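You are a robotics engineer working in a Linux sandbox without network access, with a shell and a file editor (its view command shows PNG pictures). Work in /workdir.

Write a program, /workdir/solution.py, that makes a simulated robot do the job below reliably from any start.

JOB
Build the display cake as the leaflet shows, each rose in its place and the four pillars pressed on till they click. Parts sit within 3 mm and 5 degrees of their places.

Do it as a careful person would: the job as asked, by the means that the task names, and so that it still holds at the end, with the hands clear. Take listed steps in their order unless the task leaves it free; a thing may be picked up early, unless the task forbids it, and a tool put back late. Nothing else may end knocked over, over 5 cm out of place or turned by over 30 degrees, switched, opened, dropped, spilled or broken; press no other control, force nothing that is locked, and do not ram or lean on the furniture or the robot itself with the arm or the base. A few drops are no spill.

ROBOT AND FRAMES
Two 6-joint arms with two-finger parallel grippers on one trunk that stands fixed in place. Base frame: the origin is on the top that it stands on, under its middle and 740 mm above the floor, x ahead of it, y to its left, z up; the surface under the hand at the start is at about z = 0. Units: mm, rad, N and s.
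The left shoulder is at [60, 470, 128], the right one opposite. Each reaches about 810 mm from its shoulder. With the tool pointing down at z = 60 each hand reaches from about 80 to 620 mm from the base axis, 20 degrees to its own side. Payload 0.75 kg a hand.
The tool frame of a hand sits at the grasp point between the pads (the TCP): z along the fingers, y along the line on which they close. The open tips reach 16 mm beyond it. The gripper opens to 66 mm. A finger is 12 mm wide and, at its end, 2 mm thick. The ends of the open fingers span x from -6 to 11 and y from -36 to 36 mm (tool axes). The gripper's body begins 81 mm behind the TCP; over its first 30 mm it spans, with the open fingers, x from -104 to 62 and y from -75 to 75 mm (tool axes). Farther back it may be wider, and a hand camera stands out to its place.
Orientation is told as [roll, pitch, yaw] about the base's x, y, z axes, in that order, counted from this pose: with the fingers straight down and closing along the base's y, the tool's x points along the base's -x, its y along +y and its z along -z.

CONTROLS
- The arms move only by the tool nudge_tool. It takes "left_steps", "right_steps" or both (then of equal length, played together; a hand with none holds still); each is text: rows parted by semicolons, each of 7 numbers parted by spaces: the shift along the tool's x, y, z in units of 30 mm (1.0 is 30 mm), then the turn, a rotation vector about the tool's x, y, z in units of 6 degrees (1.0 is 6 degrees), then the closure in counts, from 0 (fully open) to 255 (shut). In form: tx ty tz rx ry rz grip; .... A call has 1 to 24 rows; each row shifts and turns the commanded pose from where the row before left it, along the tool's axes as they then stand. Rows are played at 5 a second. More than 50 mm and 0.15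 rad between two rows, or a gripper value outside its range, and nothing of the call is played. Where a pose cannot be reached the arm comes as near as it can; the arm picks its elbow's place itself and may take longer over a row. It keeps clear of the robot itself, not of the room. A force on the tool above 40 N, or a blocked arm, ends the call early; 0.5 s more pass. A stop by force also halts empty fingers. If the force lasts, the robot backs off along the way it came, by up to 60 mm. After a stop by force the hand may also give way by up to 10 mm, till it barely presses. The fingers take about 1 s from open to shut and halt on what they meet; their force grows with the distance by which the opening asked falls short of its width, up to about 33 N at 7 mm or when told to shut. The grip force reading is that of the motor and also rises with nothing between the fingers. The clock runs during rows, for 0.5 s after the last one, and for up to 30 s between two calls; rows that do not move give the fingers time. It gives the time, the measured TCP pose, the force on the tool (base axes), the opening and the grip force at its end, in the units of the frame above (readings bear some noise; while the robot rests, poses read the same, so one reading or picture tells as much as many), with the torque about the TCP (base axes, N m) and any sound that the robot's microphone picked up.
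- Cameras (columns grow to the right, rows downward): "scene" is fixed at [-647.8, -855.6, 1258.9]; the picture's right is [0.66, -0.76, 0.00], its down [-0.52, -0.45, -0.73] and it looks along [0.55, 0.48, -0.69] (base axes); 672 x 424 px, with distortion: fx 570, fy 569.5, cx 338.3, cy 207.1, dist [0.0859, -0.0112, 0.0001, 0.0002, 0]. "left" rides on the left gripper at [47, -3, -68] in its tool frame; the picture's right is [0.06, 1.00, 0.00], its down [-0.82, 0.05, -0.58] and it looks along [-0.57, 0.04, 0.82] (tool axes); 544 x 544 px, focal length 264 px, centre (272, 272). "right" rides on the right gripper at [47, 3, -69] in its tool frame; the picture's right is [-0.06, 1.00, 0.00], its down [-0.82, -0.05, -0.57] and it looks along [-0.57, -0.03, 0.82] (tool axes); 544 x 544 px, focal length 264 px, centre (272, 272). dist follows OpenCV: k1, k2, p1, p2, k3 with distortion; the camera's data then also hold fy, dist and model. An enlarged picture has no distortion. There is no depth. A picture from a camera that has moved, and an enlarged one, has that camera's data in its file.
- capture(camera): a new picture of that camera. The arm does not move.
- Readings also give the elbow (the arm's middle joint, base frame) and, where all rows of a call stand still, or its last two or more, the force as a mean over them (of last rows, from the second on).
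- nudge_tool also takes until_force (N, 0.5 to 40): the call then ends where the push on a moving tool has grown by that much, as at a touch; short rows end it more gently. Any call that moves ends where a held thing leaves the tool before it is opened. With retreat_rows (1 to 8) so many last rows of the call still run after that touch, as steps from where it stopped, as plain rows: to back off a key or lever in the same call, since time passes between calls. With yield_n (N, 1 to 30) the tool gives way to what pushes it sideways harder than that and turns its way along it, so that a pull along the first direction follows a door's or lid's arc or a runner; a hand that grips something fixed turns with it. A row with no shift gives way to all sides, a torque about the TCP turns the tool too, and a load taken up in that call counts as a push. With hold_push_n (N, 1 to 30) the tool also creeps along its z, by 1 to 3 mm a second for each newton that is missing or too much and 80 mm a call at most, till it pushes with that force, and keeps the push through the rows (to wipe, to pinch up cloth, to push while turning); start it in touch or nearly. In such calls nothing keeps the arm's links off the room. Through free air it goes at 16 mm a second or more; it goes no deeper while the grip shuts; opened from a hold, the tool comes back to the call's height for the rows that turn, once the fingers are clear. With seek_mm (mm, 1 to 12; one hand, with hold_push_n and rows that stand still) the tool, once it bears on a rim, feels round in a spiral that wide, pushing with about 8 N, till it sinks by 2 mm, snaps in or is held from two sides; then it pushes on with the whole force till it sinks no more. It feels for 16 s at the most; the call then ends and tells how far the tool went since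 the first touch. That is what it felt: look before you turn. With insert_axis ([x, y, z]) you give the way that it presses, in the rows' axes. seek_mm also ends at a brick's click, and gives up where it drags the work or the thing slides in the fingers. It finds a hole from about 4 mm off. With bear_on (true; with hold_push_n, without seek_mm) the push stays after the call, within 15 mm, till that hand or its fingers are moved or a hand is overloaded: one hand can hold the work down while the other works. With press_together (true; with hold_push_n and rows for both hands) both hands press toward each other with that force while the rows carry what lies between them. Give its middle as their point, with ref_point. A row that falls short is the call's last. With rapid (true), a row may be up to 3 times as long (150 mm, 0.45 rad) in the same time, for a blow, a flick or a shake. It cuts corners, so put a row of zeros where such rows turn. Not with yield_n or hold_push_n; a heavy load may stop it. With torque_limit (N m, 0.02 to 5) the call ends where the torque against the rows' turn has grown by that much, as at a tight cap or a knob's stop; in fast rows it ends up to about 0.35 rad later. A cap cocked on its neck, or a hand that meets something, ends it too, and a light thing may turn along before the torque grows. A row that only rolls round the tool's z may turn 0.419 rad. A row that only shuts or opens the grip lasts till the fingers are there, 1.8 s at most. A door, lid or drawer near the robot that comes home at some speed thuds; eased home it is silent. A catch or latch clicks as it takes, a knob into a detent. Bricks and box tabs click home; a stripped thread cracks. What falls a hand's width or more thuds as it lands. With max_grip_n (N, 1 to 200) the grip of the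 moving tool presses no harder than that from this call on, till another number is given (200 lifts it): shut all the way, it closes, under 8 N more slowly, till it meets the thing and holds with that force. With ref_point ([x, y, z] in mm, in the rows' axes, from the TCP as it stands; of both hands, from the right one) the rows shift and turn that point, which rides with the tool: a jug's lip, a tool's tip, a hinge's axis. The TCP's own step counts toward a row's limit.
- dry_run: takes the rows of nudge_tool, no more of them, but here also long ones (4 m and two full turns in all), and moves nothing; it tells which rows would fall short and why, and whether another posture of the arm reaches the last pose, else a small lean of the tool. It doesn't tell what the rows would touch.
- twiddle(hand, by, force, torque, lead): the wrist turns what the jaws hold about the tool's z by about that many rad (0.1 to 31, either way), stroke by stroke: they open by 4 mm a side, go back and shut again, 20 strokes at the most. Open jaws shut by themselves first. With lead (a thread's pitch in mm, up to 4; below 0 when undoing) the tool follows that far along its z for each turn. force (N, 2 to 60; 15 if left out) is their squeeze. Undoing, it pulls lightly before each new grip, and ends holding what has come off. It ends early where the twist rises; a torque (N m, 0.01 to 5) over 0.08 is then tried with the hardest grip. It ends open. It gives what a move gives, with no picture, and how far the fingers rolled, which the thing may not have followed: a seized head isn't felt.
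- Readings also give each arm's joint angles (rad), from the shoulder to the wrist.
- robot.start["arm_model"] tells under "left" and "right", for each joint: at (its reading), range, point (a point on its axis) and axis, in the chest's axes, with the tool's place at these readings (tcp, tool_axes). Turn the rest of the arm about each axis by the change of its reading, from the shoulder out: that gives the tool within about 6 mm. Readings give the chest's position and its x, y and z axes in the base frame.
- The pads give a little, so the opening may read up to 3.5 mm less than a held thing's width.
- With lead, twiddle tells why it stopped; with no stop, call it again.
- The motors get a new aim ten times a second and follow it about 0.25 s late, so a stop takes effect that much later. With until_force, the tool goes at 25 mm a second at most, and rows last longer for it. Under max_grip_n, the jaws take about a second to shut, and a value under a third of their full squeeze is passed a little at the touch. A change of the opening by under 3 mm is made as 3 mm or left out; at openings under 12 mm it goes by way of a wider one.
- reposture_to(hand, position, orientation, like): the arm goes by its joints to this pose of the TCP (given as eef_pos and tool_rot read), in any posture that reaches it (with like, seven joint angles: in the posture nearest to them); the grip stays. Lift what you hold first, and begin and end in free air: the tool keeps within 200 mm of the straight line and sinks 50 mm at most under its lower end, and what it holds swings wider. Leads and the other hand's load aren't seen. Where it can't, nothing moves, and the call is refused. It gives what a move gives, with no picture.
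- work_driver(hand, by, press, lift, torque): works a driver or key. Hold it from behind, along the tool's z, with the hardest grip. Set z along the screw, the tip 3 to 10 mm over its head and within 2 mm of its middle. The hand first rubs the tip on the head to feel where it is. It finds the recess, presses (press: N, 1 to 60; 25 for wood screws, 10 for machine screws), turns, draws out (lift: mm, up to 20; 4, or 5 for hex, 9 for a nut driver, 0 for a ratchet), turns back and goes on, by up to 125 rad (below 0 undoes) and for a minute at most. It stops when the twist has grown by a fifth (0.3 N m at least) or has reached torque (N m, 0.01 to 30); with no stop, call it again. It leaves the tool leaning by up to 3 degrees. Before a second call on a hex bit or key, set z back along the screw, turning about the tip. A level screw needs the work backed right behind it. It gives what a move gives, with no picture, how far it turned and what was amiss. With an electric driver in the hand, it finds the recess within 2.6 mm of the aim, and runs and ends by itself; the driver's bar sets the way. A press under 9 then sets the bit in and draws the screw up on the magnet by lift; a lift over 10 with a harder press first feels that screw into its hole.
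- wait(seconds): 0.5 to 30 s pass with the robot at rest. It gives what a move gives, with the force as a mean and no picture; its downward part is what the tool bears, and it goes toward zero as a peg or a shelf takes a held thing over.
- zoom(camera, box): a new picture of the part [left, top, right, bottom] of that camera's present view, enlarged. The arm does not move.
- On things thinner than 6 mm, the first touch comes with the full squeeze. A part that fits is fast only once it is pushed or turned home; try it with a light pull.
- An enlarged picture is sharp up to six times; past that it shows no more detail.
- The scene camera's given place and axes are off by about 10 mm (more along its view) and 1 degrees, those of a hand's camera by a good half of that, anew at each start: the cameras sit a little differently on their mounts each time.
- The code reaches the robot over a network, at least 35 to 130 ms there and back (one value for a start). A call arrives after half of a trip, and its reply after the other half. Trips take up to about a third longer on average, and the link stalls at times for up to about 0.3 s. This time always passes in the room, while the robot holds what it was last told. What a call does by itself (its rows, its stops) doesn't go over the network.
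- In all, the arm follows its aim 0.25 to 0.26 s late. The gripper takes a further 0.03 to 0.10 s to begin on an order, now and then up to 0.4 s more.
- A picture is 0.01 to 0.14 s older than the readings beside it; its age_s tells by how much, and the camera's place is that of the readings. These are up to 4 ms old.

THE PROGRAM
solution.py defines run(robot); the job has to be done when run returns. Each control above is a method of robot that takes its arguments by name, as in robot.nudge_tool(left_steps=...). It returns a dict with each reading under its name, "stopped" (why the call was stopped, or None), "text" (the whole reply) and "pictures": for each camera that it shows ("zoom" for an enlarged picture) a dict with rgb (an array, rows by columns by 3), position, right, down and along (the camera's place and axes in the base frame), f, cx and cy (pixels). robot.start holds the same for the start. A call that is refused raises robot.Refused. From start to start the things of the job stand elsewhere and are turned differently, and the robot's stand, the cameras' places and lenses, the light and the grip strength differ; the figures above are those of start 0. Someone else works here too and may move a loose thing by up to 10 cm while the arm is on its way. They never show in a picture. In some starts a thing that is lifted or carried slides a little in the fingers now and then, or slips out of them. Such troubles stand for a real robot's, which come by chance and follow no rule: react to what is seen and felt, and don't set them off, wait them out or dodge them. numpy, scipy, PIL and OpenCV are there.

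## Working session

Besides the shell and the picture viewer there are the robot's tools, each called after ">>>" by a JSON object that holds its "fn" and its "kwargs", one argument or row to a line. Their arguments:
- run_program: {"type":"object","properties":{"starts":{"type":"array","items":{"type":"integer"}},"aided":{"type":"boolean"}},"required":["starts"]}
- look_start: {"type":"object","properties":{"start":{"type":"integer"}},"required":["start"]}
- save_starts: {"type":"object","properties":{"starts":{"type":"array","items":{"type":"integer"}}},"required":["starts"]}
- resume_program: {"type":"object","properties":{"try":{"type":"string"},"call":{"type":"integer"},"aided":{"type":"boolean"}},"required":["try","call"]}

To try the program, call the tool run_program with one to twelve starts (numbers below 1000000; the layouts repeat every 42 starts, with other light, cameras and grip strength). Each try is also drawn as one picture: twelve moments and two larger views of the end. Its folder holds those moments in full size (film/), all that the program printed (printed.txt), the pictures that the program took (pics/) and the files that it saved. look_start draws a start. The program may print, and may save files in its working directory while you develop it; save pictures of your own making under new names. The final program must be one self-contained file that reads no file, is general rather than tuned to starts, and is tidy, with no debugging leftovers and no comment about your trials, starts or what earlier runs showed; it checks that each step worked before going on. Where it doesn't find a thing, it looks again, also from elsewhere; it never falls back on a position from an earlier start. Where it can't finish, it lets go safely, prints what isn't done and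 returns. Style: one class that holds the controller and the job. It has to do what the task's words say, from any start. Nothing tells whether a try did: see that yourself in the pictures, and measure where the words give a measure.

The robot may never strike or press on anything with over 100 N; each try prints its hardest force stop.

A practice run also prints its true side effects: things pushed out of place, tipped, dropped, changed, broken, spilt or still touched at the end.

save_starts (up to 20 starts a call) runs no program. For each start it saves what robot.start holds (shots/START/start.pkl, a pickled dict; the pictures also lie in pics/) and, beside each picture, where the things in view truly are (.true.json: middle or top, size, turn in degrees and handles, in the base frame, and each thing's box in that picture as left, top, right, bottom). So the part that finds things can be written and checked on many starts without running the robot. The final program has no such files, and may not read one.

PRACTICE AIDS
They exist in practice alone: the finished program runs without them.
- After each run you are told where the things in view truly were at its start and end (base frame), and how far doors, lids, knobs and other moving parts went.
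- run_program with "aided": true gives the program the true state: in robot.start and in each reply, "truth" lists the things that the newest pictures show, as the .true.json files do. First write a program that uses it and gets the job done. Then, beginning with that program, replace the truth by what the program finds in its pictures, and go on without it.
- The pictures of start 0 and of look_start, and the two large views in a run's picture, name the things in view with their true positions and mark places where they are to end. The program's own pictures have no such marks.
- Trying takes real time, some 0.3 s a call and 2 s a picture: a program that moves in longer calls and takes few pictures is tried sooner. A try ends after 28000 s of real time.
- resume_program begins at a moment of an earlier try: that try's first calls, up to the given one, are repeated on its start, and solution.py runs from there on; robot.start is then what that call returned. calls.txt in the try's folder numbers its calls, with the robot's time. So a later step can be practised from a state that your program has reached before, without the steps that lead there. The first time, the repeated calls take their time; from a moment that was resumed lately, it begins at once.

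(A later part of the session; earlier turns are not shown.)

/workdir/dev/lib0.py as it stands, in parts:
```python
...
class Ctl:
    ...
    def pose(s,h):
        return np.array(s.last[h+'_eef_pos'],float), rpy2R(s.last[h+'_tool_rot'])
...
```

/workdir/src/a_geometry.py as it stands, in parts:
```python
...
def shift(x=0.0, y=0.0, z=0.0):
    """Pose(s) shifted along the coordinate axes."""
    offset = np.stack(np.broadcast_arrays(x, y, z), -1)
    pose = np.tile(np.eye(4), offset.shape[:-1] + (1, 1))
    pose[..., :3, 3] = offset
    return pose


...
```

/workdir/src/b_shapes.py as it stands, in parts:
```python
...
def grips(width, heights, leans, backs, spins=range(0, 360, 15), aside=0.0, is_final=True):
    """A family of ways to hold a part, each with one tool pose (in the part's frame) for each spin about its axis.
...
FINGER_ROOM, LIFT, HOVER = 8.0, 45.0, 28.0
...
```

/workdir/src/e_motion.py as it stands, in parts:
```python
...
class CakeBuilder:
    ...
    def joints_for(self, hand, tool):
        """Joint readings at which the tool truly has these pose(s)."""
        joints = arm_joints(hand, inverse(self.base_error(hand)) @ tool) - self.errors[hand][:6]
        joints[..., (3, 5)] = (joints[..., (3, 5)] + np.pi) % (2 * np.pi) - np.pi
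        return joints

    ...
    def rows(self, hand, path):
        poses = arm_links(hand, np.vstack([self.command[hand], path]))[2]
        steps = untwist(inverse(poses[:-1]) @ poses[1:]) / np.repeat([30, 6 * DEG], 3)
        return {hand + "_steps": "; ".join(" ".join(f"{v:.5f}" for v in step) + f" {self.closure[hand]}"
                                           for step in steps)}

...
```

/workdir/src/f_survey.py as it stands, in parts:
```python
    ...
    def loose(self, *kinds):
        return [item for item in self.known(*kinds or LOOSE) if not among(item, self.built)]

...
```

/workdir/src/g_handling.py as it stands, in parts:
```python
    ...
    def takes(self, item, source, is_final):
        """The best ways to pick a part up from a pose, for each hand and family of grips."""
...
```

```bash
cd /workdir; cat src/g_handling.py
```

```text
    # --- finding a part

    def near_hand(self, point):
        return "left" if point[Y] > -40 else "right"

    def inspect(self, item):
        """Looks closely at a loose thing from two sides and finds it afresh; None if it isn't there."""
        point, level = middle_of(item.shape, item.pose), carry(item.pose, corners(item.shape))[:, Z].min()
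        hand, views = self.near_hand(point), []
        self.park(OTHER[hand])
        for elevation in ((68, 86), (38, 54)):
            across = azimuth_of(point - views[0].pose[:3, 3]) if views else None
            if self.take_viewpoint(hand, point, (200, 250), elevation, across=across, clear=30, skip=[item]):
                views.append(self.look(hand, point, 200 + span_of(item.shape) / 2))
        self.forget([item])
        if level < 30:
            self.review(views)
        if self.missing(item.kind):
            self.collect_near(views, item.kind, [np.r_[point[:2], level + rise] for rise in (0, 12, 24)])
        ways = [(length(middle_of(other.shape, other.pose) - point), other) for other in self.loose(item.kind)]
        found = min(ways + [(30, None)], key=lambda way: way[0])[1]
        if found:
            found.is_sure = True
        return found

    def search_table(self, point):
        """Looks over the table, first round a point, until no thing is missing."""
        places = [(x, y) for x in (140, 300, 480) for y in (-440, -220, 0, 220, 420)]
        for x, y in [point[:2]] + sorted(places, key=lambda place: length(place - point[:2])):
            if not any(self.missing(kind) for kind in LOOSE):
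                break
            hand = self.near_hand((x, y))
            self.park(OTHER[hand])
            view = self.overview(hand, x, y)
            if view:
                self.review([view])

    def take_stock(self):
        """Searches the table for missing things and has a closer look at doubtful ones."""
        for _ in range(12):
            self.search_table(self.last_point)
            doubtful = [item for item in self.loose() if not item.is_sure]
            if not doubtful:
                break
            self.inspect(doubtful[0])

    def search_cake(self, kind, seat):
        """Looks over the cake for a part that was dropped on it or left at its seat."""
        middle, views, points = np.r_[self.cake.pose[:2, 3], max(seat[Z, 3], PLATE_TOP)], [], [seat[:3, 3]]
        for hand in HANDS:
            self.park(OTHER[hand])
            for elevation in ((60, 80), (30, 45)):
                if self.take_viewpoint(hand, middle, (260, 320), elevation, clear=80, skip=self.built):
                    views.append(self.look(hand, middle, 340))
        spots = np.stack(grid(*[np.arange(-3, 4) * span_of(SHAPES[kind]) * 0.9] * 2, [0]), 1)
        for item in filter(lambda item: item.kind in TOPS, self.built):
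            height, radius = TOPS[item.kind]
            points += list(carry(item.pose, spots[length(spots) < radius] + (0, 0, height)))
        self.collect_near(views, kind, points)

    def locate(self, kind, seat):
        """The loose part of a kind that is easiest to bring to a seat, freshly measured, or None."""
        if self.missing(kind) and length((self.last_point - self.cake.pose[:3, 3])[:2]) < 170:
            self.search_cake(kind, seat)
        self.take_stock()
        if self.missing(kind):
            self.search_cake(kind, seat)
        items = self.loose(kind)
        if len(items) > 1:
            moves = [self.direct_move(item, item.pose, seat) for item in items]
            items = [items[np.argmin([(move.cost if move else 50) - (item.pose[Z, 3] > 50) * 100
                                      for item, move in zip(items, moves)])]]
        if not items:
            return None
        self.last_point = items[0].pose[:3, 3]
        item = self.inspect(items[0])
        if item:
            self.take_stock()
        return item if among(item, self.things) else None

    # --- choosing a grip

    def grip_costs(self, hand, tools, width, lift, skip=(), least=1.5):
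        """How awkward it is to grip a part with the tool at these poses, and to lift it from there."""
        options = dict(opening=min(width + 2 * FINGER_ROOM, FULL_OPENING), skip=skip, least=least)
        costs = self.strain(hand, tools, **options)
        free = np.isfinite(costs)
        if free.any():
            costs[free] += 0.5 * self.strain(hand, shift(z=lift) @ tools[free], **options)
            for tool, penalty in self.barred[hand]:
                costs[free] += 1 / (1 / penalty + (apart(tool, tools[free], 50) / 20) ** 4)
        return costs

    def takes(self, item, source, is_final):
        """The best ways to pick a part up from a pose, for each hand and family of grips."""
        found = []
        for hand, family in itertools.product(HANDS, HANDLING[item.kind].grips):
            if is_final and not family.is_final:
                continue
            costs = family.costs[:, None] + self.grip_costs(hand, source @ family.tools, family.width, LIFT, [item])
            ways = [way for way in np.argsort(costs.min(1))[:16] if np.isfinite(costs[way].min())]
            if ways:
                found.append(Record(hand=hand, width=family.width, tools=family.tools[ways], costs=costs[ways].min(1),
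                                    grips=family.tools[ways, costs[ways].argmin(1)], is_final=is_final))
        return found

    def best_move(self, item, takes, target):
        """Of these ways to pick a part up, the best one to bring it to a pose; or None."""
        moves, lift = [], HANDLING[item.kind].depth + HOVER
        for take in takes:
            costs = take.costs[:, None] + self.grip_costs(take.hand, target @ take.tools, take.width, lift, [item])
            way, spin = np.unravel_index(costs.argmin(), costs.shape)
            moves.append(Record(hand=take.hand, width=take.width, grip=take.grips[way], is_final=take.is_final,
                                target=target @ take.tools[way, spin] @ inverse(take.grips[way]), cost=costs.min()))
        return min((move for move in moves if move.cost < 50), key=lambda move: move.cost, default=None)

    def direct_move(self, item, source, seat):
        return self.best_move(item, self.takes(item, source, True), seat)

    def free_poses(self, item, tilt, count):
        """Some random poses in which a part rests at a tilt on the table, clear of all other things."""
        rests, balls = resting(item.kind, tilt), shape_balls(item.shape)
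        poses = shift(*self.random.uniform((120, -420), (480, 420), (count, 2)).T) @ self.random.choice(rests, count)
        return poses[np.min(self.thing_gaps(carry(poses, balls[:, :3]), balls[:, 3], [item]), 0) >= FAR]

    def detour(self, item, seat):
        """A move to a free place on the table from which the part can be brought to its seat, or None."""
        takes, moves = self.takes(item, item.pose, False), []
        poses = self.free_poses(item, HANDLING[item.kind].rest, 400) if takes else []
        for pose in sorted(poses, key=lambda pose: pose[Y, 3] * item.pose[Y, 3] < 0):
            second = self.direct_move(item, pose, seat)
            first = second and self.best_move(item, takes, pose)
            if first:
                first.cost += second.cost
                moves.append(first)
            if len(moves) == 5:
                break
        return min(moves, key=lambda move: move.cost, default=None)

    def plan(self, item, seat):
        """The next move for a part: straight to its seat, or first to a better pose on the table."""
        for _ in range(12):
            move = self.direct_move(item, item.pose, seat) or self.detour(item, seat)
            if not move:
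                break
            self.park(OTHER[move.hand])
            self.grip(move.hand, move.width + 2 * FINGER_ROOM)
            tool = item.pose @ move.grip
            if self.permits(move.hand, shift(z=[150, LIFT, -1.5]) @ tool):
                return move
            self.barred[move.hand].append((tool, 1000))
        return None

    # --- picking up and putting down

    def holds(self, hand):
        """Whether the fingers are still about as far apart as the held part is wide."""
        return -5 < self.opening[hand] - self.held[hand].width < 7

    def pick(self, item, move):
        """Picks a part up and tells whether it is in the hand."""
        hand, middle = move.hand, middle_of(item.shape, item.pose)
        above = shift(z=LIFT) @ item.pose @ move.grip
        if not (self.travel(hand, above) and self.settle(hand, above, 3)):
            return False
        view = self.mask(self.look(hand, middle, 2 * span_of(item.shape)), middle, [item])
        fit = judge([view], item.kind, item.pose, (3, 3, 0.5, 0.01, 0.01, 0.05))
        if fit.score < 0.5:
            return False
        item.pose = fit.pose
        tool = item.pose @ move.grip
        stages = ((22, 2.5), (8, 1.5), (0, 0.8))
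        if not all(self.settle(hand, shift(z=height) @ tool, within) for height, within in stages):
            self.steer(hand, above)
            return False
        self.grip(hand, 0, HANDLING[item.kind].squeeze)
        self.held[hand] = Record(kind=item.kind, shape=item.shape, width=move.width,
                                 pose=inverse(self.tool(hand)) @ item.pose)
        self.forget([item])
        if not self.holds(hand):
            self.let_go(hand)
            return False
        self.steer(hand, above)
        return True

    def measure_in_hand(self, hand):
        """Finds how the part sits in the fingers, from the hand's own camera; tells whether it is there."""
        held = self.held[hand]
        if not self.holds(hand):
            return False
        view = self.look(hand, middle_of(held.shape, self.tool(hand) @ held.pose), 2 * span_of(held.shape))
        view, tool, fits = self.mask(view, skip=[held, *self.things]), self.tool(hand), []
        for angle in (0, 15, -15, 30, -30):
            fits.append(fit_pose([view], held.shape, tool @ turn(Y, angle * DEG) @ held.pose,
                                 (2, 2, 2, 0.1, 0.1, 0.1), (5, 3, 2, 1, 0.7)))
            if fits[-1][1] > 0.7:
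                break
        pose, quality = max(fits, key=lambda fit: fit[1])
        if quality > 0.4:
            held.pose = inverse(tool) @ pose
        return quality > 0.4

    def let_go(self, hand):
        """Opens the fingers and lifts them clear; returns the part where it then should be."""
        held, tool = self.held[hand], self.tool(hand)
        self.held[hand] = None
        self.grip(hand, held.width + 2 * FINGER_ROOM)
        self.steer(hand, shift(z=LIFT) @ tool)
        item = thing(held.kind, tool @ held.pose)
        self.things.append(item)
        return item

    def lower(self, hand, goal, heights):
        """Lowers the held part through these heights over a pose until it bears; returns the height reached."""
        held, trim = self.held[hand], self.trim[hand]
        for height in heights:
            is_free = self.steer(hand, shift(z=height) @ goal @ inverse(held.pose))
            reached = (self.tool(hand) @ held.pose - goal)[Z, 3]
            bears = reached - height > (1.5 if self.force[hand][Z] > 7 else 6)
            if bears or not (is_free and self.holds(hand)):
                break
        if is_free:
            self.trim[hand] = trim
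        return reached

    def put_down(self, hand, pose):
        """Lays the held part on the table at a pose, if it can be brought there."""
        held = self.held[hand]
        if not (self.measure_in_hand(hand) and self.travel(hand, shift(z=LIFT) @ pose @ inverse(held.pose))):
            return
        self.measure_in_hand(hand)
        if all(self.settle(hand, shift(z=height) @ pose @ inverse(held.pose), 1.5) for height in (20, 7)):
            self.lower(hand, pose, (3, 1, 0))
            self.last_point = self.let_go(hand).pose[:3, 3]

    def give_up(self, hand):
        """Frees a hand: a part that it still holds is laid on a free place of the table."""
        for _ in range(6):
            if not (self.held[hand] and self.holds(hand)):
                break
            self.park(OTHER[hand])
            pose = self.free_place(hand)
            if pose is not None:
                self.put_down(hand, pose)
        if self.held[hand]:
            self.last_point = self.tool(hand)[:3, 3]
            self.forget([self.let_go(hand)])

    def free_place(self, hand):
        """A pose on the table, clear of all things, in which the held part can be put down; or None."""
        held, handling = self.held[hand], HANDLING[self.held[hand].kind]
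        for tilt in (handling.rest, *LOOSE[held.kind].tilts):
            poses = self.free_poses(held, tilt, 200)[:, None] @ turn(Z, np.arange(0, 360, handling.period) * DEG)
            poses = poses.reshape(-1, 4, 4)
            costs = self.grip_costs(hand, poses @ inverse(held.pose), held.width, LIFT, least=0.5)
            if np.isfinite(costs).any():
                return poses[costs.argmin()]
        return None

    # --- fitting a part

    def move_cake(self, pose):
        moved = standing(pose) @ inverse(self.cake.pose)
        for item in self.built:
            item.pose = moved @ item.pose

    def follow_cake(self):
        """Draws the hands back and finds the cake again, since someone has moved it."""
        views = []
        for hand in HANDS:
            self.park(hand)
        for hand in HANDS:
            views.append(self.overview(hand, *self.cake.pose[:2, 3]))
            self.park(hand)
        views = [self.mask(view, skip=self.things) for view in views if view]
        if views:
            pose, quality = trace_cake(views, merged(self.built, self.cake.pose), self.cake.pose)
            if quality > 0.5:
                self.move_cake(pose)

    def register(self, views):
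        """Finds the cake, with all that is on it, in views and corrects their poses by it; tells if it is there."""
        shape = merged(self.built, self.cake.pose)
        masked = [self.mask(view, self.cake.pose[:3, 3] + (0, 0, PLATE_TOP), self.built) for view in views]
        pose, quality = fit_pose(masked, shape, self.cake.pose, (2, 2, 0.01, 1e-4, 1e-4, 0.015), (3, 2, 1))
        if quality < 0.4:
            return False
        self.move_cake(pose)
        for view, clear in zip(views, masked):
            seen, _ = fit_pose([clear], shape, self.cake.pose, (0.6, 0.6, 0.6, 0.003, 0.003, 0.003), (1.5, 1, 0.6))
            view.pose = self.cake.pose @ inverse(seen) @ view.pose
        return True

    def measure_over_cake(self, hands, item, pose):
        """A part's pose over the cake as the hands' cameras see it, and the fit's quality."""
        middle = middle_of(item.shape, pose)
        aim = (middle + np.r_[pose[:2, 3], PLATE_TOP]) / 2
        views = [self.look(hand, aim, 150 + middle[Z] - PLATE_TOP) for hand in hands]
        if not self.register(views):
            self.follow_cake()
            return pose, 0.0
        masked = [self.mask(view, middle, [item]) for view in views]
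        spread = (2, 2, 2, 0.06, 0.06, 0.06)
        if item.kind == "upper plate" and pose[Z, 3] > PLATE_TOP + PILLAR_HEIGHT + 1:
            pose = turned_to_pins(masked, fit_pose(masked, item.shape[:2], pose, spread, (4, 2, 1))[0])
        return fit_pose(masked, item.shape, pose, spread, (4, 2, 1, 0.6))

    def measure_held(self, hand, hands):
        """Measures the held part over the cake; returns how far off it was thought to be (infinite: not seen)."""
        self.rest(1.0)
        held, tool = self.held[hand], self.tool(hand)
        pose, quality = self.measure_over_cake(hands, held, tool @ held.pose)
        if quality < 0.45:
            return np.inf
        held.pose, before = inverse(tool) @ pose, held.pose
        return apart(before, held.pose, 30)

    def handiest_turn(self, hand, place):
        """Of the turns in which the held part fits a place, the one that suits the arm best; or None.

        Once the part is over the cake, it is turned only for a clear gain.
        """
        held, handling = self.held[hand], HANDLING[self.held[hand].kind]
        places = place @ turn(Z, np.arange(0, 360, handling.period) * DEG)
        tools = self.cake.pose @ places @ inverse(held.pose)
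        costs = self.grip_costs(hand, tools, held.width, handling.depth + HOVER, least=-0.5)
        costs[0] -= length((tools[0] - self.tool(hand))[:2, 3]) < 40
        return places[costs.argmin()] if np.isfinite(costs.min()) else None

    def watch(self, hand, seat):
        """Brings the other hand's camera to where it sees the held part from the side; tells if it could."""
        held, handling = self.held[hand], HANDLING[self.held[hand].kind]
        tool = seat @ inverse(held.pose)
        self.claim[hand] = list(self.joints_for(hand, shift(z=[-10, 15, LIFT + 10]) @ tool))
        point = seat[:3, 3] + (0, 0, handling.depth + 8)
        own = azimuth_of((tool @ self.eye(hand))[:3, Z])
        done = self.take_viewpoint(OTHER[hand], point, (150, 240), handling.watch, across=own, clear=25,
                                   skip=self.known(*TOPS))
        self.claim[hand] = None
        return done

    def fit_part(self, hand, place):
        """Fits the held part to a place (in the cake's frame); returns the hands that see it there, or None."""
        held, hands = self.held[hand], None
        depth = HANDLING[held.kind].depth

        def hover(height):
            return shift(z=depth + height) @ self.cake.pose @ place @ inverse(held.pose)

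        if not self.measure_in_hand(hand):
            return None
        for _ in range(9):
            place = self.handiest_turn(hand, place) if self.holds(hand) else None
            if place is None:
                break
            if apart(self.tool(hand), hover(14), 120) > 40:
                hands = None
                self.park(OTHER[hand])
                self.travel(hand, hover(HOVER))
                self.measure_in_hand(hand)
                continue
            hands = hands or ([hand, OTHER[hand]] if self.watch(hand, self.cake.pose @ place) else [hand])
            if held.kind == "upper plate" and hands == [hand]:
                hands = None
                continue
            if (self.settle(hand, hover(12), 2) and self.measure_held(hand, hands) < 6
                    and self.settle(hand, hover(5), 1) and self.measure_held(hand, hands) < 2.5
                    and self.settle(hand, hover(3), 0.6) and self.insert(hand, hands, place)):
                return hands
            self.settle(hand, shift(z=max(hover(14)[Z, 3] - self.tool(hand)[Z, 3], 0)) @ self.tool(hand), 3)
        return None

    def insert(self, hand, hands, place):
        """Lowers the held part into its seat, presses a pillar home, and tells whether the part sits."""
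        held, clicks = self.held[hand], self.clicks
        depth = HANDLING[held.kind].depth
        reached = self.lower(hand, self.cake.pose @ place, np.r_[depth - 1.5:1:-3, 0, 0])
        is_in = reached < depth - 4 and self.holds(hand)
        if held.kind == "pillar":
            return self.clicks > clicks or (is_in and self.press(hand))
        return (is_in and np.isfinite(self.measure_held(hand, hands))
                and self.sits(self.tool(hand) @ held.pose, place, held.kind, 1.5))

    def press(self, hand):
        """Presses the held part straight down, harder and harder, until it clicks; then eases off."""
        start, clicks = self.joints[hand] + self.trim[hand], self.clicks
        foot = self.tool(hand) @ self.held[hand].pose
        nearby = self.tool(hand, self.joints[hand] + np.eye(6) * 1e-3) @ self.held[hand].pose
        levers = (foot - nearby)[:, Z, 3] * 1e3
        for force in range(3, 28, 3):
            goal = start + force * levers / JOINT_STIFFNESS + JOINT_FRICTION * np.tanh(levers / 30)
            is_free = self.play(hand, np.linspace(self.command[hand], goal, 3)[1:])
            has_slid = (foot - self.tool(hand) @ self.held[hand].pose)[Z, 3] > 6
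            if self.clicks > clicks or has_slid or not is_free:
                break
        self.drive(hand, self.joints[hand], 10)
        return self.clicks > clicks

    def sits(self, pose, place, kind, slack=1.0):
        """Whether a part at this pose is in its place."""
        off = inverse(self.cake.pose @ place) @ pose
        period = HANDLING[kind].period
        turned = abs((heading(off) / DEG + period / 2) % period - period / 2) if period > 15 else 0
        return length(off[:3, 3]) < 2.2 * slack and max(tilt_of(off), turned) < 3.5 * slack
```

```bash
cd /workdir; cat dev/t48.py; cat dev/off.py; cat dev/hooks.py; cat dev/x10.py; cat dev/x6.py; cat dev/ev.sh; cat dev/mk.sh
```

```text
exec(open('/workdir/dev/off.py').read())
ims=[]
for run,vi,kind in (('023_start17',78,'yellow rose'),('023_start3',104,'yellow rose'),('023_start13',197,'pillar'),('023_start11',158,'pillar'),('023_start11',280,'topper'),('023_start11',291,'topper')):
    c,v=loadview(run,vi); c2,_=loadview(run,vi+1); c=c2; c.barred={h:[] for h in HANDS}
    ax=v.pose[:3,3]; item=min(c.loose(kind),key=lambda t:length(project(v,t.pose[:3,3])[0]-len(v.rgb)/2))
    print(run,kind,np.round(item.pose[:3,3]),'axis',item.pose[:3,2],'leaflet',c.known('leaflet')[0].pose[:3,3])
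    for t in c.takes(item,item.pose,False): print('  take',t.hand,t.width,len(t.costs),t.costs.min().round(1))
    ims.append(overlay(v,[(item.shape,item.pose)],k=0.9,text=run))
sheet(ims)
import sys,pickle,glob,json,time
exec(''.join(open(f).read() for f in sorted(glob.glob('/workdir/src/[a-h]_*.py'))))
np.set_printoptions(precision=2,suppress=True,linewidth=200)
from PIL import Image
def mkview(P):
    return Record(pose=camera_pose(P),f=P['f'],centre=np.array([P['cx'],P['cy']]),rgb=P['rgb'].astype(np.float32),hidden=np.zeros(P['rgb'].shape[:2],bool))
def mkctl(state):
    for t in state['things']+[h for h in state['held'].values() if h]:
        if t.kind in SHAPES: t.shape=SHAPES[t.kind]
    state.setdefault('claim',dict.fromkeys(HANDS)); state.setdefault('built',[state['cake']])
    c=CakeBuilder.__new__(CakeBuilder); vars(c).update(state); c.robot=Record(start=pickle.load(open('/workdir/shots/0/start.pkl','rb'))); return c
def loadview(run,i):
    d=pickle.load(open('/workdir/runs/%s/views/%03d.pkl'%(run,i),'rb')); c=mkctl(d.pop('state')); v=Record(**d)
    if not isinstance(v.joints,dict): v.joints={**c.joints,v.hand:v.joints}; v.openings=dict(c.opening)
    v.rgb=v.rgb*v.balance; v.hidden=np.zeros(v.rgb.shape[:2],bool); return c,v
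def overlay(view,items,reach=1,k=1,flip=True,text=''):
    im=cv2.resize(np.clip(view.rgb,0,255).astype(np.uint8),None,fx=k,fy=k,interpolation=cv2.INTER_AREA if k<1 else cv2.INTER_CUBIC)
    hid=cv2.resize(view.hidden.astype(np.uint8),None,fx=k,fy=k)>0
    im[hid&~ndimage.binary_erosion(hid)]=(80,80,255)
    for shape,pose in items:
        e=find_edges(view,shape,pose,reach); u=project(view,carry(pose,e.points))[0]; g=edge_gaps(e,pose)
        for p,f,gg,n in zip(u,e.found,g,0.2*reach+0.3*e.size+e.slack):
            cv2.circle(im,tuple(int(v) for v in (p*k-.5)*16),14,(0,255,0) if f and abs(gg)<2*n else (255,0,255) if f else (255,255,0),-1,cv2.LINE_AA,4)
    im=np.ascontiguousarray(im[::-1,::-1] if flip else im); cv2.putText(im,str(text),(3,14),0,.45,(255,255,0),1); return im
def sheet(ims,out='/workdir/v/a.png',cols=3):
    h=max(i.shape[0] for i in ims); w=max(i.shape[1] for i in ims); W=np.zeros((h*((len(ims)+cols-1)//cols),w*min(cols,len(ims)),3),np.uint8)
    for i,im in enumerate(ims): W[i//cols*h:i//cols*h+im.shape[0],i%cols*w:i%cols*w+im.shape[1]]=im
    Image.fromarray(W).save(out)
def sup_gaps(e,shape,pose):
    g=np.zeros(len(e.points))
    for i in set(e.pieces):
        m=e.pieces==i; u=project(e.view,carry(pose,shape[i].points))[0]
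        g[m]=((e.normals[m]@u.T).max(1)-np.sum(e.spots[m]*e.normals[m],1))*e.size[m]
    return g
def fit_shape(groups,build,par,spread,reaches=(2,1.5,1,1,.6,.6),fixed=(),sig=3,verbose=True):
    """groups: list of [views,pose]; optimises par (dict) and poses"""
    keys=[k for k in par if k not in fixed]; p0=dict(par); spread=np.array(spread,float); org=[g[1] for g in groups]; st=[np.zeros(6) for g in groups]
    def P(i,x):
        m=shift(*org[i][:3,3]); return m@twist(x*spread)@inverse(m)@org[i]
    for reach in reaches:
        sh=build(par); shs=[build({**par,k:par[k]+1e-2}) for k in keys]
        H=np.eye(len(keys))/sig**2; g=np.array([par[k]-p0[k] for k in keys])/sig**2; back=[]; meds=[]
        for i,(views,_) in enumerate(groups):
            E=[find_edges(v,sh,P(i,st[i]),reach) for v in views]; N=[.2*reach+.3*e.size+e.slack for e in E]
            res=lambda s,x:np.concatenate([(sup_gaps(e,s,P(i,x))/n)[e.found] for e,n in zip(E,N)])
            r=res(sh,st[i])
            J=np.stack([(res(sh,st[i]+d)-r)/1e-4 for d in np.eye(6)*1e-4]+[(res(s,st[i])-r)/1e-2 for s in shs],1)
            w=1/(1+r**2); A=J.T@(J*w[:,None]); b=J.T@(w*r); A[:6,:6]+=np.eye(6); b[:6]+=st[i]
            Ai=np.linalg.inv(A[:6,:6]); H+=A[6:,6:]-A[6:,:6]@Ai@A[:6,6:]; g+=b[6:]-A[6:,:6]@Ai@b[:6]; back.append((Ai,A[:6,6:],b[:6]))
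            meds.append(np.median(abs(np.concatenate([(sup_gaps(e,sh,P(i,st[i]))/e.size)[e.found] for e in E]))))
        dx=-np.linalg.solve(H,g)
        for k,v in zip(keys,dx): par[k]+=v
        for i,(Ai,B,b) in enumerate(back):
            st[i]=st[i]-Ai@(b+B@dx); groups[i][1]=P(i,st[i])
    if verbose: print(' '.join('%s=%.2f(%.2f)'%(k,par[k],s) for k,s in zip(keys,np.sqrt(np.diag(np.linalg.inv(H))))),'| med px %.2f'%np.median(meds))
    return par


# ======================= development hooks
import pickle, time, traceback, os
np.set_printoptions(precision=2,suppress=True,linewidth=220)
def brief(pose):
    z=pose[:3,Z]; return '%s tilt %.1f az %.0f head %.1f'%(np.round(pose[:3,3],1),np.arccos(np.clip(z[2],-1,1))/DEG,np.arctan2(z[1],z[0])/DEG,heading(pose)/DEG)
def tw(p): return np.round(untwist(p)*[1,1,1,57.3,57.3,57.3],1)
def traced(name,show=lambda s,r,*a,**k:r,pre=None):
    def f(s,*a,**k):
        if pre: s.log('>',name,pre(s,*a,**k))
        t=time.process_time(); r=getattr(CakeBuilder,name)(s,*a,**k); t=time.process_time()-t
        s.log(name,show(s,r,*a,**k),'(%.0fs cpu)'%t if t>5 else ''); return r
    return f
LASTQ=[0]; _fit_pose=fit_pose
def fit_pose(*a,**k):
    r=_fit_pose(*a,**k); LASTQ[0]=r[1]; return r
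class Dev(CakeBuilder):
    def __init__(s,robot,load=None):
        s.lf=open('log.txt','w'); s.nv=0; s.ncall=-1; os.makedirs('views',exist_ok=True); s.trace=[]
        if load:
            state,start=pickle.load(open(load,'rb')); s.claim=dict.fromkeys(HANDS); s.lens={h:start['pictures'][h] for h in HANDS}
            s.built=[state['cake']]; s.clicks=0; vars(s).update(state); s.robot=robot; s.ncall-=1; s.note(robot.start)
            for t in s.things+[h for h in s.held.values() if h]:
                if t.kind in SHAPES: t.shape=SHAPES[t.kind]
                vars(t).setdefault('is_sure',True)
        else: super().__init__(robot)
        s.t0=time.time()
    def log(s,*a):
        print('[%d %.0f v%d]'%(s.ncall,s.reply['clock'],s.nv),*a,file=s.lf); s.lf.flush()
    def note(s,reply):
        super().note(reply); s.ncall+=1
        if hasattr(s,'command'): s.trace.append((s.ncall,dict(s.command),dict(s.joints),{k:v for k,v in reply.items() if k!='pictures'}))
        lines=[l for l in reply['text'].split('\n') if not l.startswith(('left_','right_','chest','clock')) and 'joints allow' not in l]
        if 'passed its limit' in reply['text'] and s.ncall>0 and not globals().get('TOUGH'): s.log(lines); raise RuntimeError('force stop')
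        if reply.get('stopped') or any(w in reply['text'] for w in ('out of reach','sound','click','thud','heard')): s.log('NOTE',reply.get('stopped'),lines)
    def look(s,hand,point=None,width=None):
        v=super().look(hand,point,width); s.ncall+=1; v.id=s.nv; s.nv+=1
        d=dict(vars(v)); d['rgb']=np.round(v.rgb/s.balance[hand]).astype(np.uint8); d['balance']=s.balance[hand]; d['state']=s.state()
        pickle.dump(d,open('views/%03d.pkl'%v.id,'wb')); return v
    def state(s):
        d={k:v for k,v in vars(s).items() if k not in('robot','lf','reply','trace')}
        d['lens']={h:{**l,'rgb':np.zeros((len(l['rgb']),0))} for h,l in s.lens.items()}; return d
    def save(s,name): pickle.dump((s.state(),{'pictures':s.state()['lens']}),open(name+'.pkl','wb')); s.log('SAVED',name)
    def sight_cake(s,view,sightings):
        r=super().sight_cake(view,sightings); s.sightings=sightings
        if not r: s.log('cake not seen',view.hand)
        else: sightings[-1].id=view.id
        return r
    def travel(s,hand,tool):
        ok=super().travel(hand,tool)
        if not ok: s.log('travel failed',hand,tool[:3,3])
        return ok
    def report_cal(s):
        top=shift(z=PLATE_TOP)
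        for h in HANDS:
            r=np.array([untwist(inverse(s.cake.pose@top)@s.tool(h,x.joints)@s.eye(h)@x.cake@top) for x in s.sightings if x.hand==h])
            e=s.errors[h]; s.log(h,len(r),'rms',np.sqrt((r**2).mean(0))*[1,1,1,1e3,1e3,1e3],'off',e[:6]/DEG,'cam',e[11:14],e[14:]/DEG)
        s.log('cake',brief(s.cake.pose))
    def report_things(s):
        for t in s.known(*LOOSE,'leaflet'): s.log('  ',t.kind,np.round(middle_of(t.shape,t.pose)),brief(t.pose))
    def prepare(s):
        r=super().prepare(); s.log('prepare',r,'misfit',s.misfit); s.report_cal(); s.save('cal'); return r
    def survey(s):
        r=super().survey(); s.log('survey',r,s.table.ravel()); s.report_things(); s.save('survey'); return r
    def add(s,kind,place):
        n=len(s.built); s.save('step%d'%n); s.log('=====',kind); s.place=place; r=super().add(kind,place); s.log('add',kind,r); return r
    def review(s,views):
        before=s.loose(); super().review(views)
        for t in before:
            if not among(t,s.things): s.log('  lost',t.kind,brief(t.pose))
        for t in s.loose():
            if not among(t,before): s.log('  found',t.kind,brief(t.pose))
    def collect_near(s,views,kind,points):
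        before=s.loose(); t=time.process_time(); super().collect_near(views,kind,points)
        s.log('collect_near',kind,len(views),len(points),[brief(t.pose) for t in s.loose() if not among(t,before)],'%.0fs'%(time.process_time()-t))
    read_leaflet=traced('read_leaflet'); follow_cake=traced('follow_cake',lambda s,r:brief(s.cake.pose),lambda s:brief(s.cake.pose))
    inspect=traced('inspect',lambda s,r,i:r and brief(r.pose))
    plan=traced('plan',lambda s,r,*a:r and (r.hand,r.is_final,float(round(r.cost,2)),'grip',brief(r.grip),'target',brief(r.target)))
    pick=traced('pick',lambda s,r,i,m:(r,s.opening[m.hand],s.reply[m.hand+'_gripper_force']))
    watch=traced('watch')
    lower=traced('lower',lambda s,r,h,seat,*a:(float(round(r,1)),tw(inverse(seat)@s.tool(h)@s.held[h].pose),s.force[h]))
    def press(s,hand):
        s.pressing=True; r=super().press(hand); s.pressing=False; s.log('press',r); return r
    def play(s,hand,path,**o):
        r=super().play(hand,path,**o)
        if getattr(s,'pressing',0):
            off=inverse(s.cake.pose@s.place)@s.tool(hand)@s.held[hand].pose
            s.log('   pressing',np.round(off[:3,3],1),'lean',np.round(off[:2,Z]/DEG,1),s.force[hand],np.round((s.command[hand]-s.joints[hand])*1e3),s.opening[hand])
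        return r
    def permits(s,hand,tools):
        r=super().permits(hand,tools); s.ncall+=1
        if not r: s.log('not permitted',hand,brief(tools[-1]))
        return r
    fit_part=traced('fit_part'); put_down=traced('put_down',pre=lambda s,h,p:brief(p)); insert=traced('insert')
    def give_up(s,hand):
        if s.held[hand]:
            s.log('GIVE UP',hand,s.opening[hand]); s.nfail=getattr(s,'nfail',0)+1
            if s.nfail>globals().get('PATIENCE',2): raise RuntimeError('too many')
        super().give_up(hand)
    def handiest_turn(s,hand,place):
        r=super().handiest_turn(hand,place)
        if r is None or not np.allclose(r,place): s.log('turn changed',None if r is None else round(heading(inverse(place)@r)/DEG))
        return r
    def measure_in_hand(s,hand):
        p=s.held[hand].pose; r=super().measure_in_hand(hand); s.log('in hand',r,'%.2f'%LASTQ[0],'moved',tw(inverse(p)@s.held[hand].pose),'open',s.opening[hand]); return r
    def measure_over_cake(s,hands,item,pose):
        cake=s.cake.pose; r=super().measure_over_cake(hands,item,pose); off=inverse(s.cake.pose@s.place)@r[0]
        s.log('over cake q=%.2f'%r[1],'at',np.round(off[:3,3],1),'lean',np.round(off[:2,Z]/DEG,1),'head %.1f'%(heading(off)/DEG),'surprise',tw(inverse(pose)@r[0]),'cake moved',tw(inverse(cake)@s.cake.pose)[[0,1,5]]); return r
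def run(robot):
    c=Dev(robot,globals().get('LOAD'))
    try: experiment(c)
    except Exception: c.log(traceback.format_exc()); print(traceback.format_exc()[-600:])
    c.log('real time',time.time()-c.t0,'cpu',time.process_time()); pickle.dump(c.trace,open('trace.pkl','wb')); c.save('end')
PATIENCE=40; TOUGH=True
CHANCE=0.55
_pick=Dev.pick; _play=Dev.play; _add=Dev.add
def add(s,kind,place):
    s.armed=s.rng.random()<CHANCE; return _add(s,kind,place)
def pick(s,item,move):
    r=_pick(s,item,move)
    s.drop_in=int(s.rng.uniform(1,36)) if r and s.armed else None
    return r
def play(s,hand,path,**o):
    n=getattr(s,'drop_in',None)
    if n is None or not s.held[hand]: return _play(s,hand,path,**o)
    if len(path)<n:
        s.drop_in-=len(path); return _play(s,hand,path,**o)
    s.drop_in=None; s.armed=False
    if not _play(s,hand,path[:n],**o): return False
    s.log('INJECTED DROP',s.held[hand].kind,brief(s.tool(hand)@s.held[hand].pose),'from cake',length((s.tool(hand)-s.cake.pose)[:2,3]))
    s.closure[hand]=int(np.clip(255*(1-(s.opening[hand]+14)/66),0,255)); _play(s,hand,np.array([s.command[hand]]*2))
    s.closure[hand]=255; _play(s,hand,np.array([s.command[hand]]*2))
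    s.command[hand],s.trim[hand]=s.joints[hand],np.zeros(6)
    return False
Dev.add=add; Dev.pick=pick; Dev.play=play
def experiment(c):
    c.rng=np.random.default_rng(int(abs(c.reply['left_eef_pos'][0]*10)))
    c.run()
PATIENCE=20; TOUGH=True
def experiment(c):
    if not globals().get('LOAD'): return c.run()
    n=len(c.built)-1
    for i,(kind,place) in enumerate(c.steps(['pink rose','yellow rose','white rose'])):
        if i>=n and not c.add(kind,place): break
    for h in HANDS: c.give_up(h); c.park(h)
#!/bin/bash
for d in "$@"; do echo "## $d $(grep -c 'insert False' $d/log.txt) failed inserts, $(grep -c '> put_down' $d/log.txt) put downs, $(grep 'real time' $d/log.txt | awk '{print int($6)" real",int($8)" cpu"}')"; grep -E "INJECT|follow_cake|misfit|GIVE|lost|NOTE|travel failed|not permitted|cake not seen|collect_near|plan None|inspect None|pick \(False|watch False|press False|in hand False|Error|add .* False" $d/log.txt | grep -v "heard: snap'\]" | cut -c1-${W:-150}; done
#!/bin/bash
cd /workdir; cat src/[a-h]_*.py dev/hooks.py dev/$1.py > solution.py; python -m py_compile solution.py
```

```bash
cd /workdir; python dev/t48.py; grep -E "plan None|not permitted" runs/023_start{17,3,13,11}/log.txt | cut -c1-170 | head -70
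```

```text
023_start17 yellow rose [532.  -3.   2.] axis [-0.67 -0.5   0.55] leaflet [ 505.33 -360.41    0.02]
  take right 28 2 3.4
023_start3 yellow rose [287.  93.  14.] axis [0.93 0.38 0.  ] leaflet [ 456.42 -278.01   -0.02]
023_start13 pillar [ 144. -378.   13.] axis [-0.83  0.56 -0.03] leaflet [ 538.21 -290.18    0.02]
023_start11 pillar [510.  73.  11.] axis [-0.75 -0.66 -0.02] leaflet [ 541.58 -277.7     0.03]
  take left 17 12 2.5
023_start11 topper [435. 113.  20.] axis [0.63 0.77 0.08] leaflet [ 541.58 -277.7     0.03]
023_start11 topper [494. 115.  25.] axis [ 0.17  0.93 -0.31] leaflet [ 541.58 -277.7     0.03]
runs/023_start17/log.txt:[345 562 v77] not permitted right [509.2 -21.6  26.3] tilt 160.3 az 66 head 24.6
runs/023_start17/log.txt:[347 563 v77] not permitted right [510.5 -22.7  26. ] tilt 154.4 az 91 head 15.6
runs/023_start17/log.txt:[347 563 v77] plan None 
runs/023_start17/log.txt:[355 578 v79] plan None 
runs/023_start17/log.txt:[364 597 v81] plan None 
runs/023_start17/log.txt:[373 615 v83] plan None 
runs/023_start17/log.txt:[383 638 v85] plan None 
runs/023_start17/log.txt:[391 651 v87] plan None 
runs/023_start17/log.txt:[400 668 v89] plan None 
runs/023_start17/log.txt:[408 682 v91] plan None 
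runs/023_start17/log.txt:[417 700 v93] plan None 
runs/023_start17/log.txt:[425 713 v95] plan None 
runs/023_start17/log.txt:[433 727 v97] plan None 
runs/023_start3/log.txt:[490 794 v103] plan None 
runs/023_start3/log.txt:[496 804 v105] plan None 
runs/023_start3/log.txt:[502 813 v107] plan None 
runs/023_start3/log.txt:[508 822 v109] plan None 
runs/023_start3/log.txt:[514 833 v111] plan None 
runs/023_start3/log.txt:[520 842 v113] plan None 
runs/023_start3/log.txt:[526 851 v115] plan None 
runs/023_start3/log.txt:[532 860 v117] plan None 
runs/023_start3/log.txt:[538 871 v119] plan None 
runs/023_start3/log.txt:[544 882 v121] plan None 
runs/023_start3/log.txt:[550 892 v123] plan None 
runs/023_start13/log.txt:[962 1379 v196] plan None 
runs/023_start13/log.txt:[968 1388 v198] plan None 
runs/023_start13/log.txt:[975 1399 v200] plan None 
runs/023_start13/log.txt:[981 1408 v202] plan None 
runs/023_start13/log.txt:[987 1416 v204] plan None 
runs/023_start13/log.txt:[996 1433 v206] plan None 
runs/023_start13/log.txt:[1004 1454 v208] plan None 
runs/023_start13/log.txt:[1013 1474 v210] plan None 
runs/023_start13/log.txt:[1023 1495 v212] plan None 
runs/023_start13/log.txt:[1031 1510 v214] plan None 
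runs/023_start13/log.txt:[1038 1524 v216] plan None 
runs/023_start11/log.txt:[359 571 v82] plan None 
runs/023_start11/log.txt:[791 1109 v159] not permitted left [492.3  59.9  21.7] tilt 170.0 az -43 head -138.4
runs/023_start11/log.txt:[793 1110 v159] not permitted left [492.3  59.9  21.7] tilt 170.0 az -43 head 41.6
runs/023_start11/log.txt:[795 1112 v159] not permitted left [472.4  42.2  20.8] tilt 162.8 az -104 head -141.1
runs/023_start11/log.txt:[797 1114 v159] not permitted left [472.4  42.2  20.8] tilt 162.8 az -104 head 38.9
runs/023_start11/log.txt:[799 1116 v159] not permitted left [497.3  64.   20.1] tilt 149.4 az -121 head -144.1
runs/023_start11/log.txt:[801 1118 v159] not permitted left [484.4  52.8  21.1] tilt 162.8 az -104 head 38.9
runs/023_start11/log.txt:[803 1120 v159] not permitted left [484.4  52.8  21.1] tilt 162.8 az -104 head -141.1
runs/023_start11/log.txt:[805 1122 v159] not permitted left [494.8  62.1  21.3] tilt 162.8 az -104 head 38.9
runs/023_start11/log.txt:[807 1124 v159] not permitted left [474.9  44.1  19.6] tilt 149.4 az -121 head -144.1
runs/023_start11/log.txt:[809 1126 v159] not permitted left [494.8  62.1  21.3] tilt 162.8 az -104 head -141.1
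runs/023_start11/log.txt:[811 1128 v159] not permitted left [486.9  54.7  19.9] tilt 149.4 az -121 head -144.1
runs/023_start11/log.txt:[811 1128 v159] plan None (14s cpu)
runs/023_start11/log.txt:[937 1293 v180] not permitted left [490.6  61.8  22.1] tilt 169.9 az -42 head 41.7
runs/023_start11/log.txt:[939 1296 v180] not permitted left [470.8  44.   21.1] tilt 162.9 az -103 head 39.0
runs/023_start11/log.txt:[941 1298 v180] not permitted left [470.8  44.   21.1] tilt 162.9 az -103 head -141.0
runs/023_start11/log.txt:[943 1302 v180] not permitted left [490.6  61.8  22.1] tilt 169.9 az -42 head -138.3
runs/023_start11/log.txt:[945 1306 v180] not permitted left [495.7  65.9  20.5] tilt 149.6 az -121 head -144.0
runs/023_start11/log.txt:[947 1311 v180] not permitted left [482.7  54.7  21.5] tilt 162.9 az -103 head 39.0
runs/023_start11/log.txt:[1214 1644 v229] not permitted right [317.6 -36.7 216.5] tilt 164.8 az 62 head -117.4
runs/023_start11/log.txt:[1216 1645 v229] not permitted right [366.8 -71.2 216.7] tilt 164.8 az 47 head -132.4
runs/023_start11/log.txt:[1218 1646 v229] not permitted right [316.5 -60.  216.4] tilt 165.1 az 106 head -72.4
runs/023_start11/log.txt:[1220 1647 v229] not permitted right [345.3 -80.1 216.6] tilt 164.7 az 3 head -177.5
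runs/023_start11/log.txt:[1222 1648 v229] not permitted right [375.7 -49.6 216.8] tilt 165.0 az 91 head -87.4
runs/023_start11/log.txt:[1224 1649 v229] not permitted right [334.8 -20.9 216.6] tilt 164.7 az 17 head -162.5
runs/023_start11/log.txt:[1226 1650 v229] not permitted right [330.  -76.1 216.5] tilt 164.7 az -27 head 152.5
runs/023_start11/log.txt:[1228 1651 v229] not permitted right [325.6 -73.  216.5] tilt 165.2 az 137 head -42.4
runs/023_start11/log.txt:[1461 1938 v279] plan None 
runs/023_start11/log.txt:[1468 1947 v281] plan None 
runs/023_start11/log.txt:[1529 2031 v290] plan None 
runs/023_start11/log.txt:[1535 2040 v292] plan None 
runs/023_start11/log.txt:[1542 2050 v294] plan None 
runs/023_start11/log.txt:[1548 2059 v296] plan None 
runs/023_start11/log.txt:[1554 2067 v298] plan None 
runs/023_start11/log.txt:[1561 2078 v300] plan None 
```

View /workdir/v/a.png

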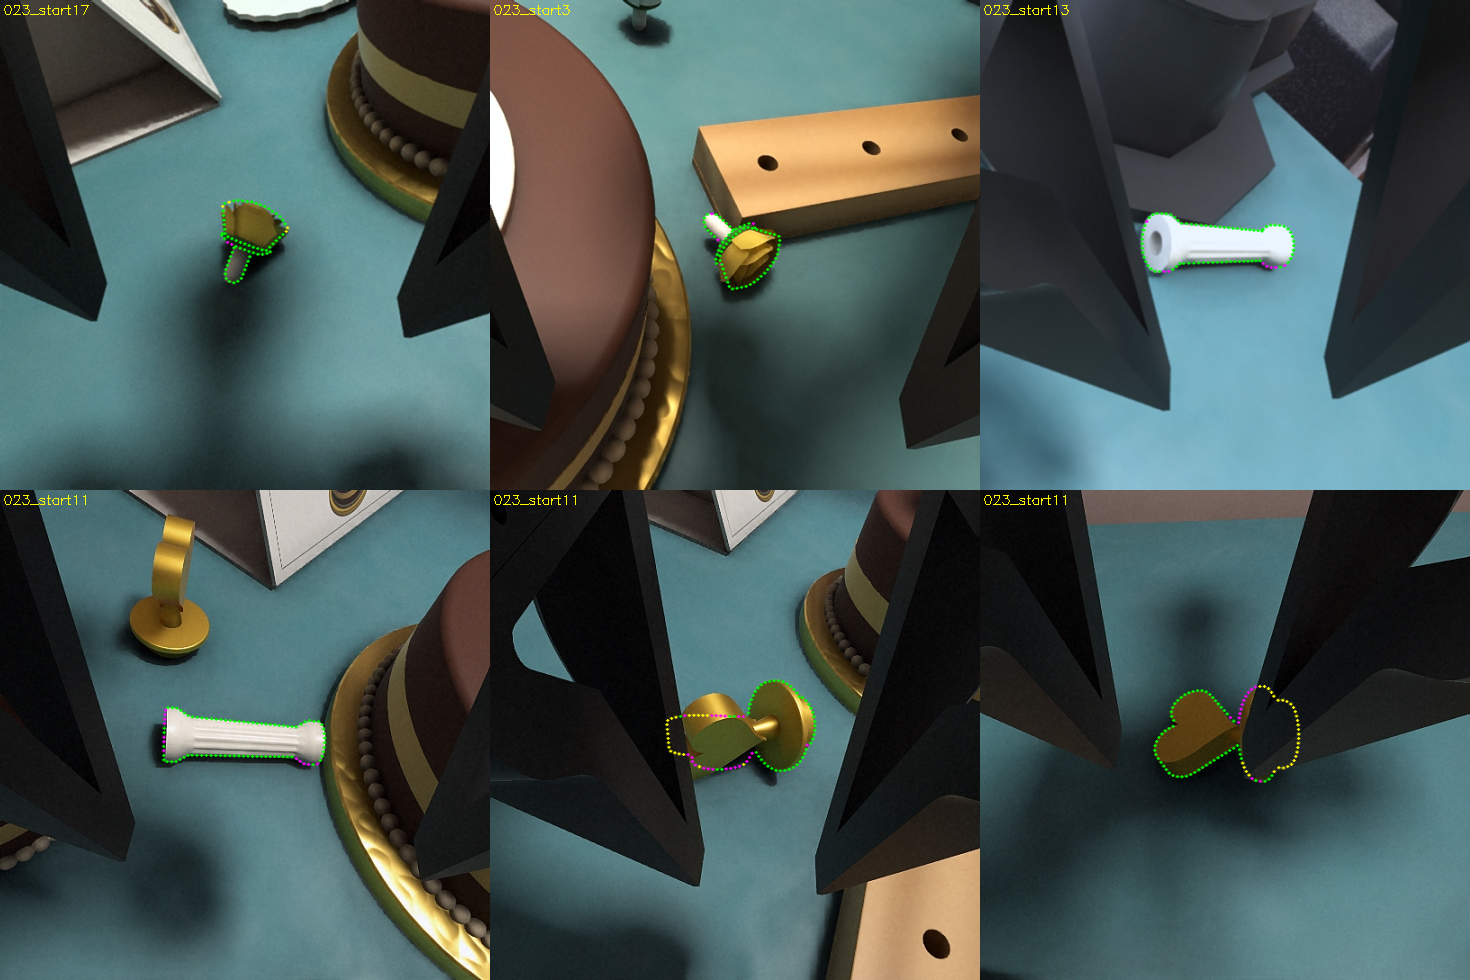

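```bash
cd /workdir; ls runs/023_start17; grep -n "dry_run" runs/023_start17/calls.txt | tail -3 | cut -c1-900; grep -n "dry_run" runs/023_start11/calls.txt | sed -n 10,14p | cut -c1-700; grep -rn "last pose" --include=*.txt runs | head -5 | cut -c1-900
```

```text
cal.pkl
calls.txt
end.pkl
film
film.png
log.txt
pics
printed.txt
solution.py
step1.pkl
step2.pkl
step3.pkl
survey.pkl
trace.pkl
views
288:288 431.0 s dry_run
345:345 562.5 s dry_run
347:347 563.5 s dry_run
615:615 897.0 s dry_run
675:675 968.4 s dry_run
706:706 1005.0 s dry_run
768:768 1077.6 s dry_run
791:791 1108.8 s dry_run
runs/015_start0/log.txt:4:[0 0 v0] ['stopped', 'text', 'left hand would fall short', 'truth', 'pictures'] left hand would fall short: row 7 (row 7: the arm would meet the robot's body; short by 36.0 mm and 0.0 rad; no clear posture reaches the last pose from here; it does with the tool turned by [0.052, 0.436, 0.297] rad about the base axes)
runs/015_start0/log.txt:5:[0 0 v0] ['stopped', 'text', 'left hand would fall short', 'truth', 'pictures'] left hand would fall short: row 7 (row 7: the arm would meet the robot's body; short by 30.0 mm and 0.0 rad; no clear posture reaches the last pose from here; it does with the tool turned by [-0.367, 0.349, -0.122] rad about the base axes)
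runs/009_start0/log.txt:2:z20 az0 x=250-15(i-2)  right hand would fall short: row 8, 9, 10, 11, 12, 13, 14, 15, 16, 17, 18, 19, 20, 21 (row 8: the arm would meet the robot's body; short by 12.0 mm and 0.0 rad; no clear posture reaches the last pose from here)
runs/009_start0/log.txt:3:z20 az90 x=250-15(i-2)  right hand would fall short: row 8, 9, 10, 11, 12, 13, 14, 15, 16, 17, 18, 19, 20, 21 (row 8: the arm would meet the robot's body; short by 9.0 mm and 0.0 rad; no clear posture reaches the last pose from here)
runs/009_start0/log.txt:4:z20 az180 x=250-15(i-2)  right hand would fall short: row 8, 9, 10, 11, 12, 13, 14, 15, 16, 17, 18, 19, 20, 21 (row 8: the arm would meet the robot's body; short by 11.0 mm and 0.0 rad; no clear posture reaches the last pose from here)
```

```bash
cd /workdir; cat > dev/x11.py <<'EOF'
def experiment(c):
    for run,vi,kind in (('023_start17',78,'yellow rose'),('023_start11',158,'pillar')):
        d=pickle.load(open('/workdir/runs/%s/views/%03d.pkl'%(run,vi+1),'rb'))['state']
        c.errors=d['errors']; c.things=d['things']; c.table=d['table']; c.built=d['built']; c.cake=d['cake']
        item=min(c.loose(kind),key=lambda t:-t.pose[X,3])
        for take in c.takes(item,item.pose,False):
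            for g in take.grips[:3]:
                for hs in ([150,LIFT,-1.5],[LIFT,-1.5]):
                    tools=shift(z=hs)@item.pose@g; hand=take.hand
                    goals=c.joints_for(hand,tools)
                    path=np.vstack([np.linspace(c.command[hand], goals[0], 9)[1:], goals[1:]])
                    print(kind,hs,np.round(goals[0],2),np.round(goals[-1],2),c.robot.dry_run(**c.rows(hand,path))['text'])
EOF
dev/mk.sh x11
```

```text
(no output)
```

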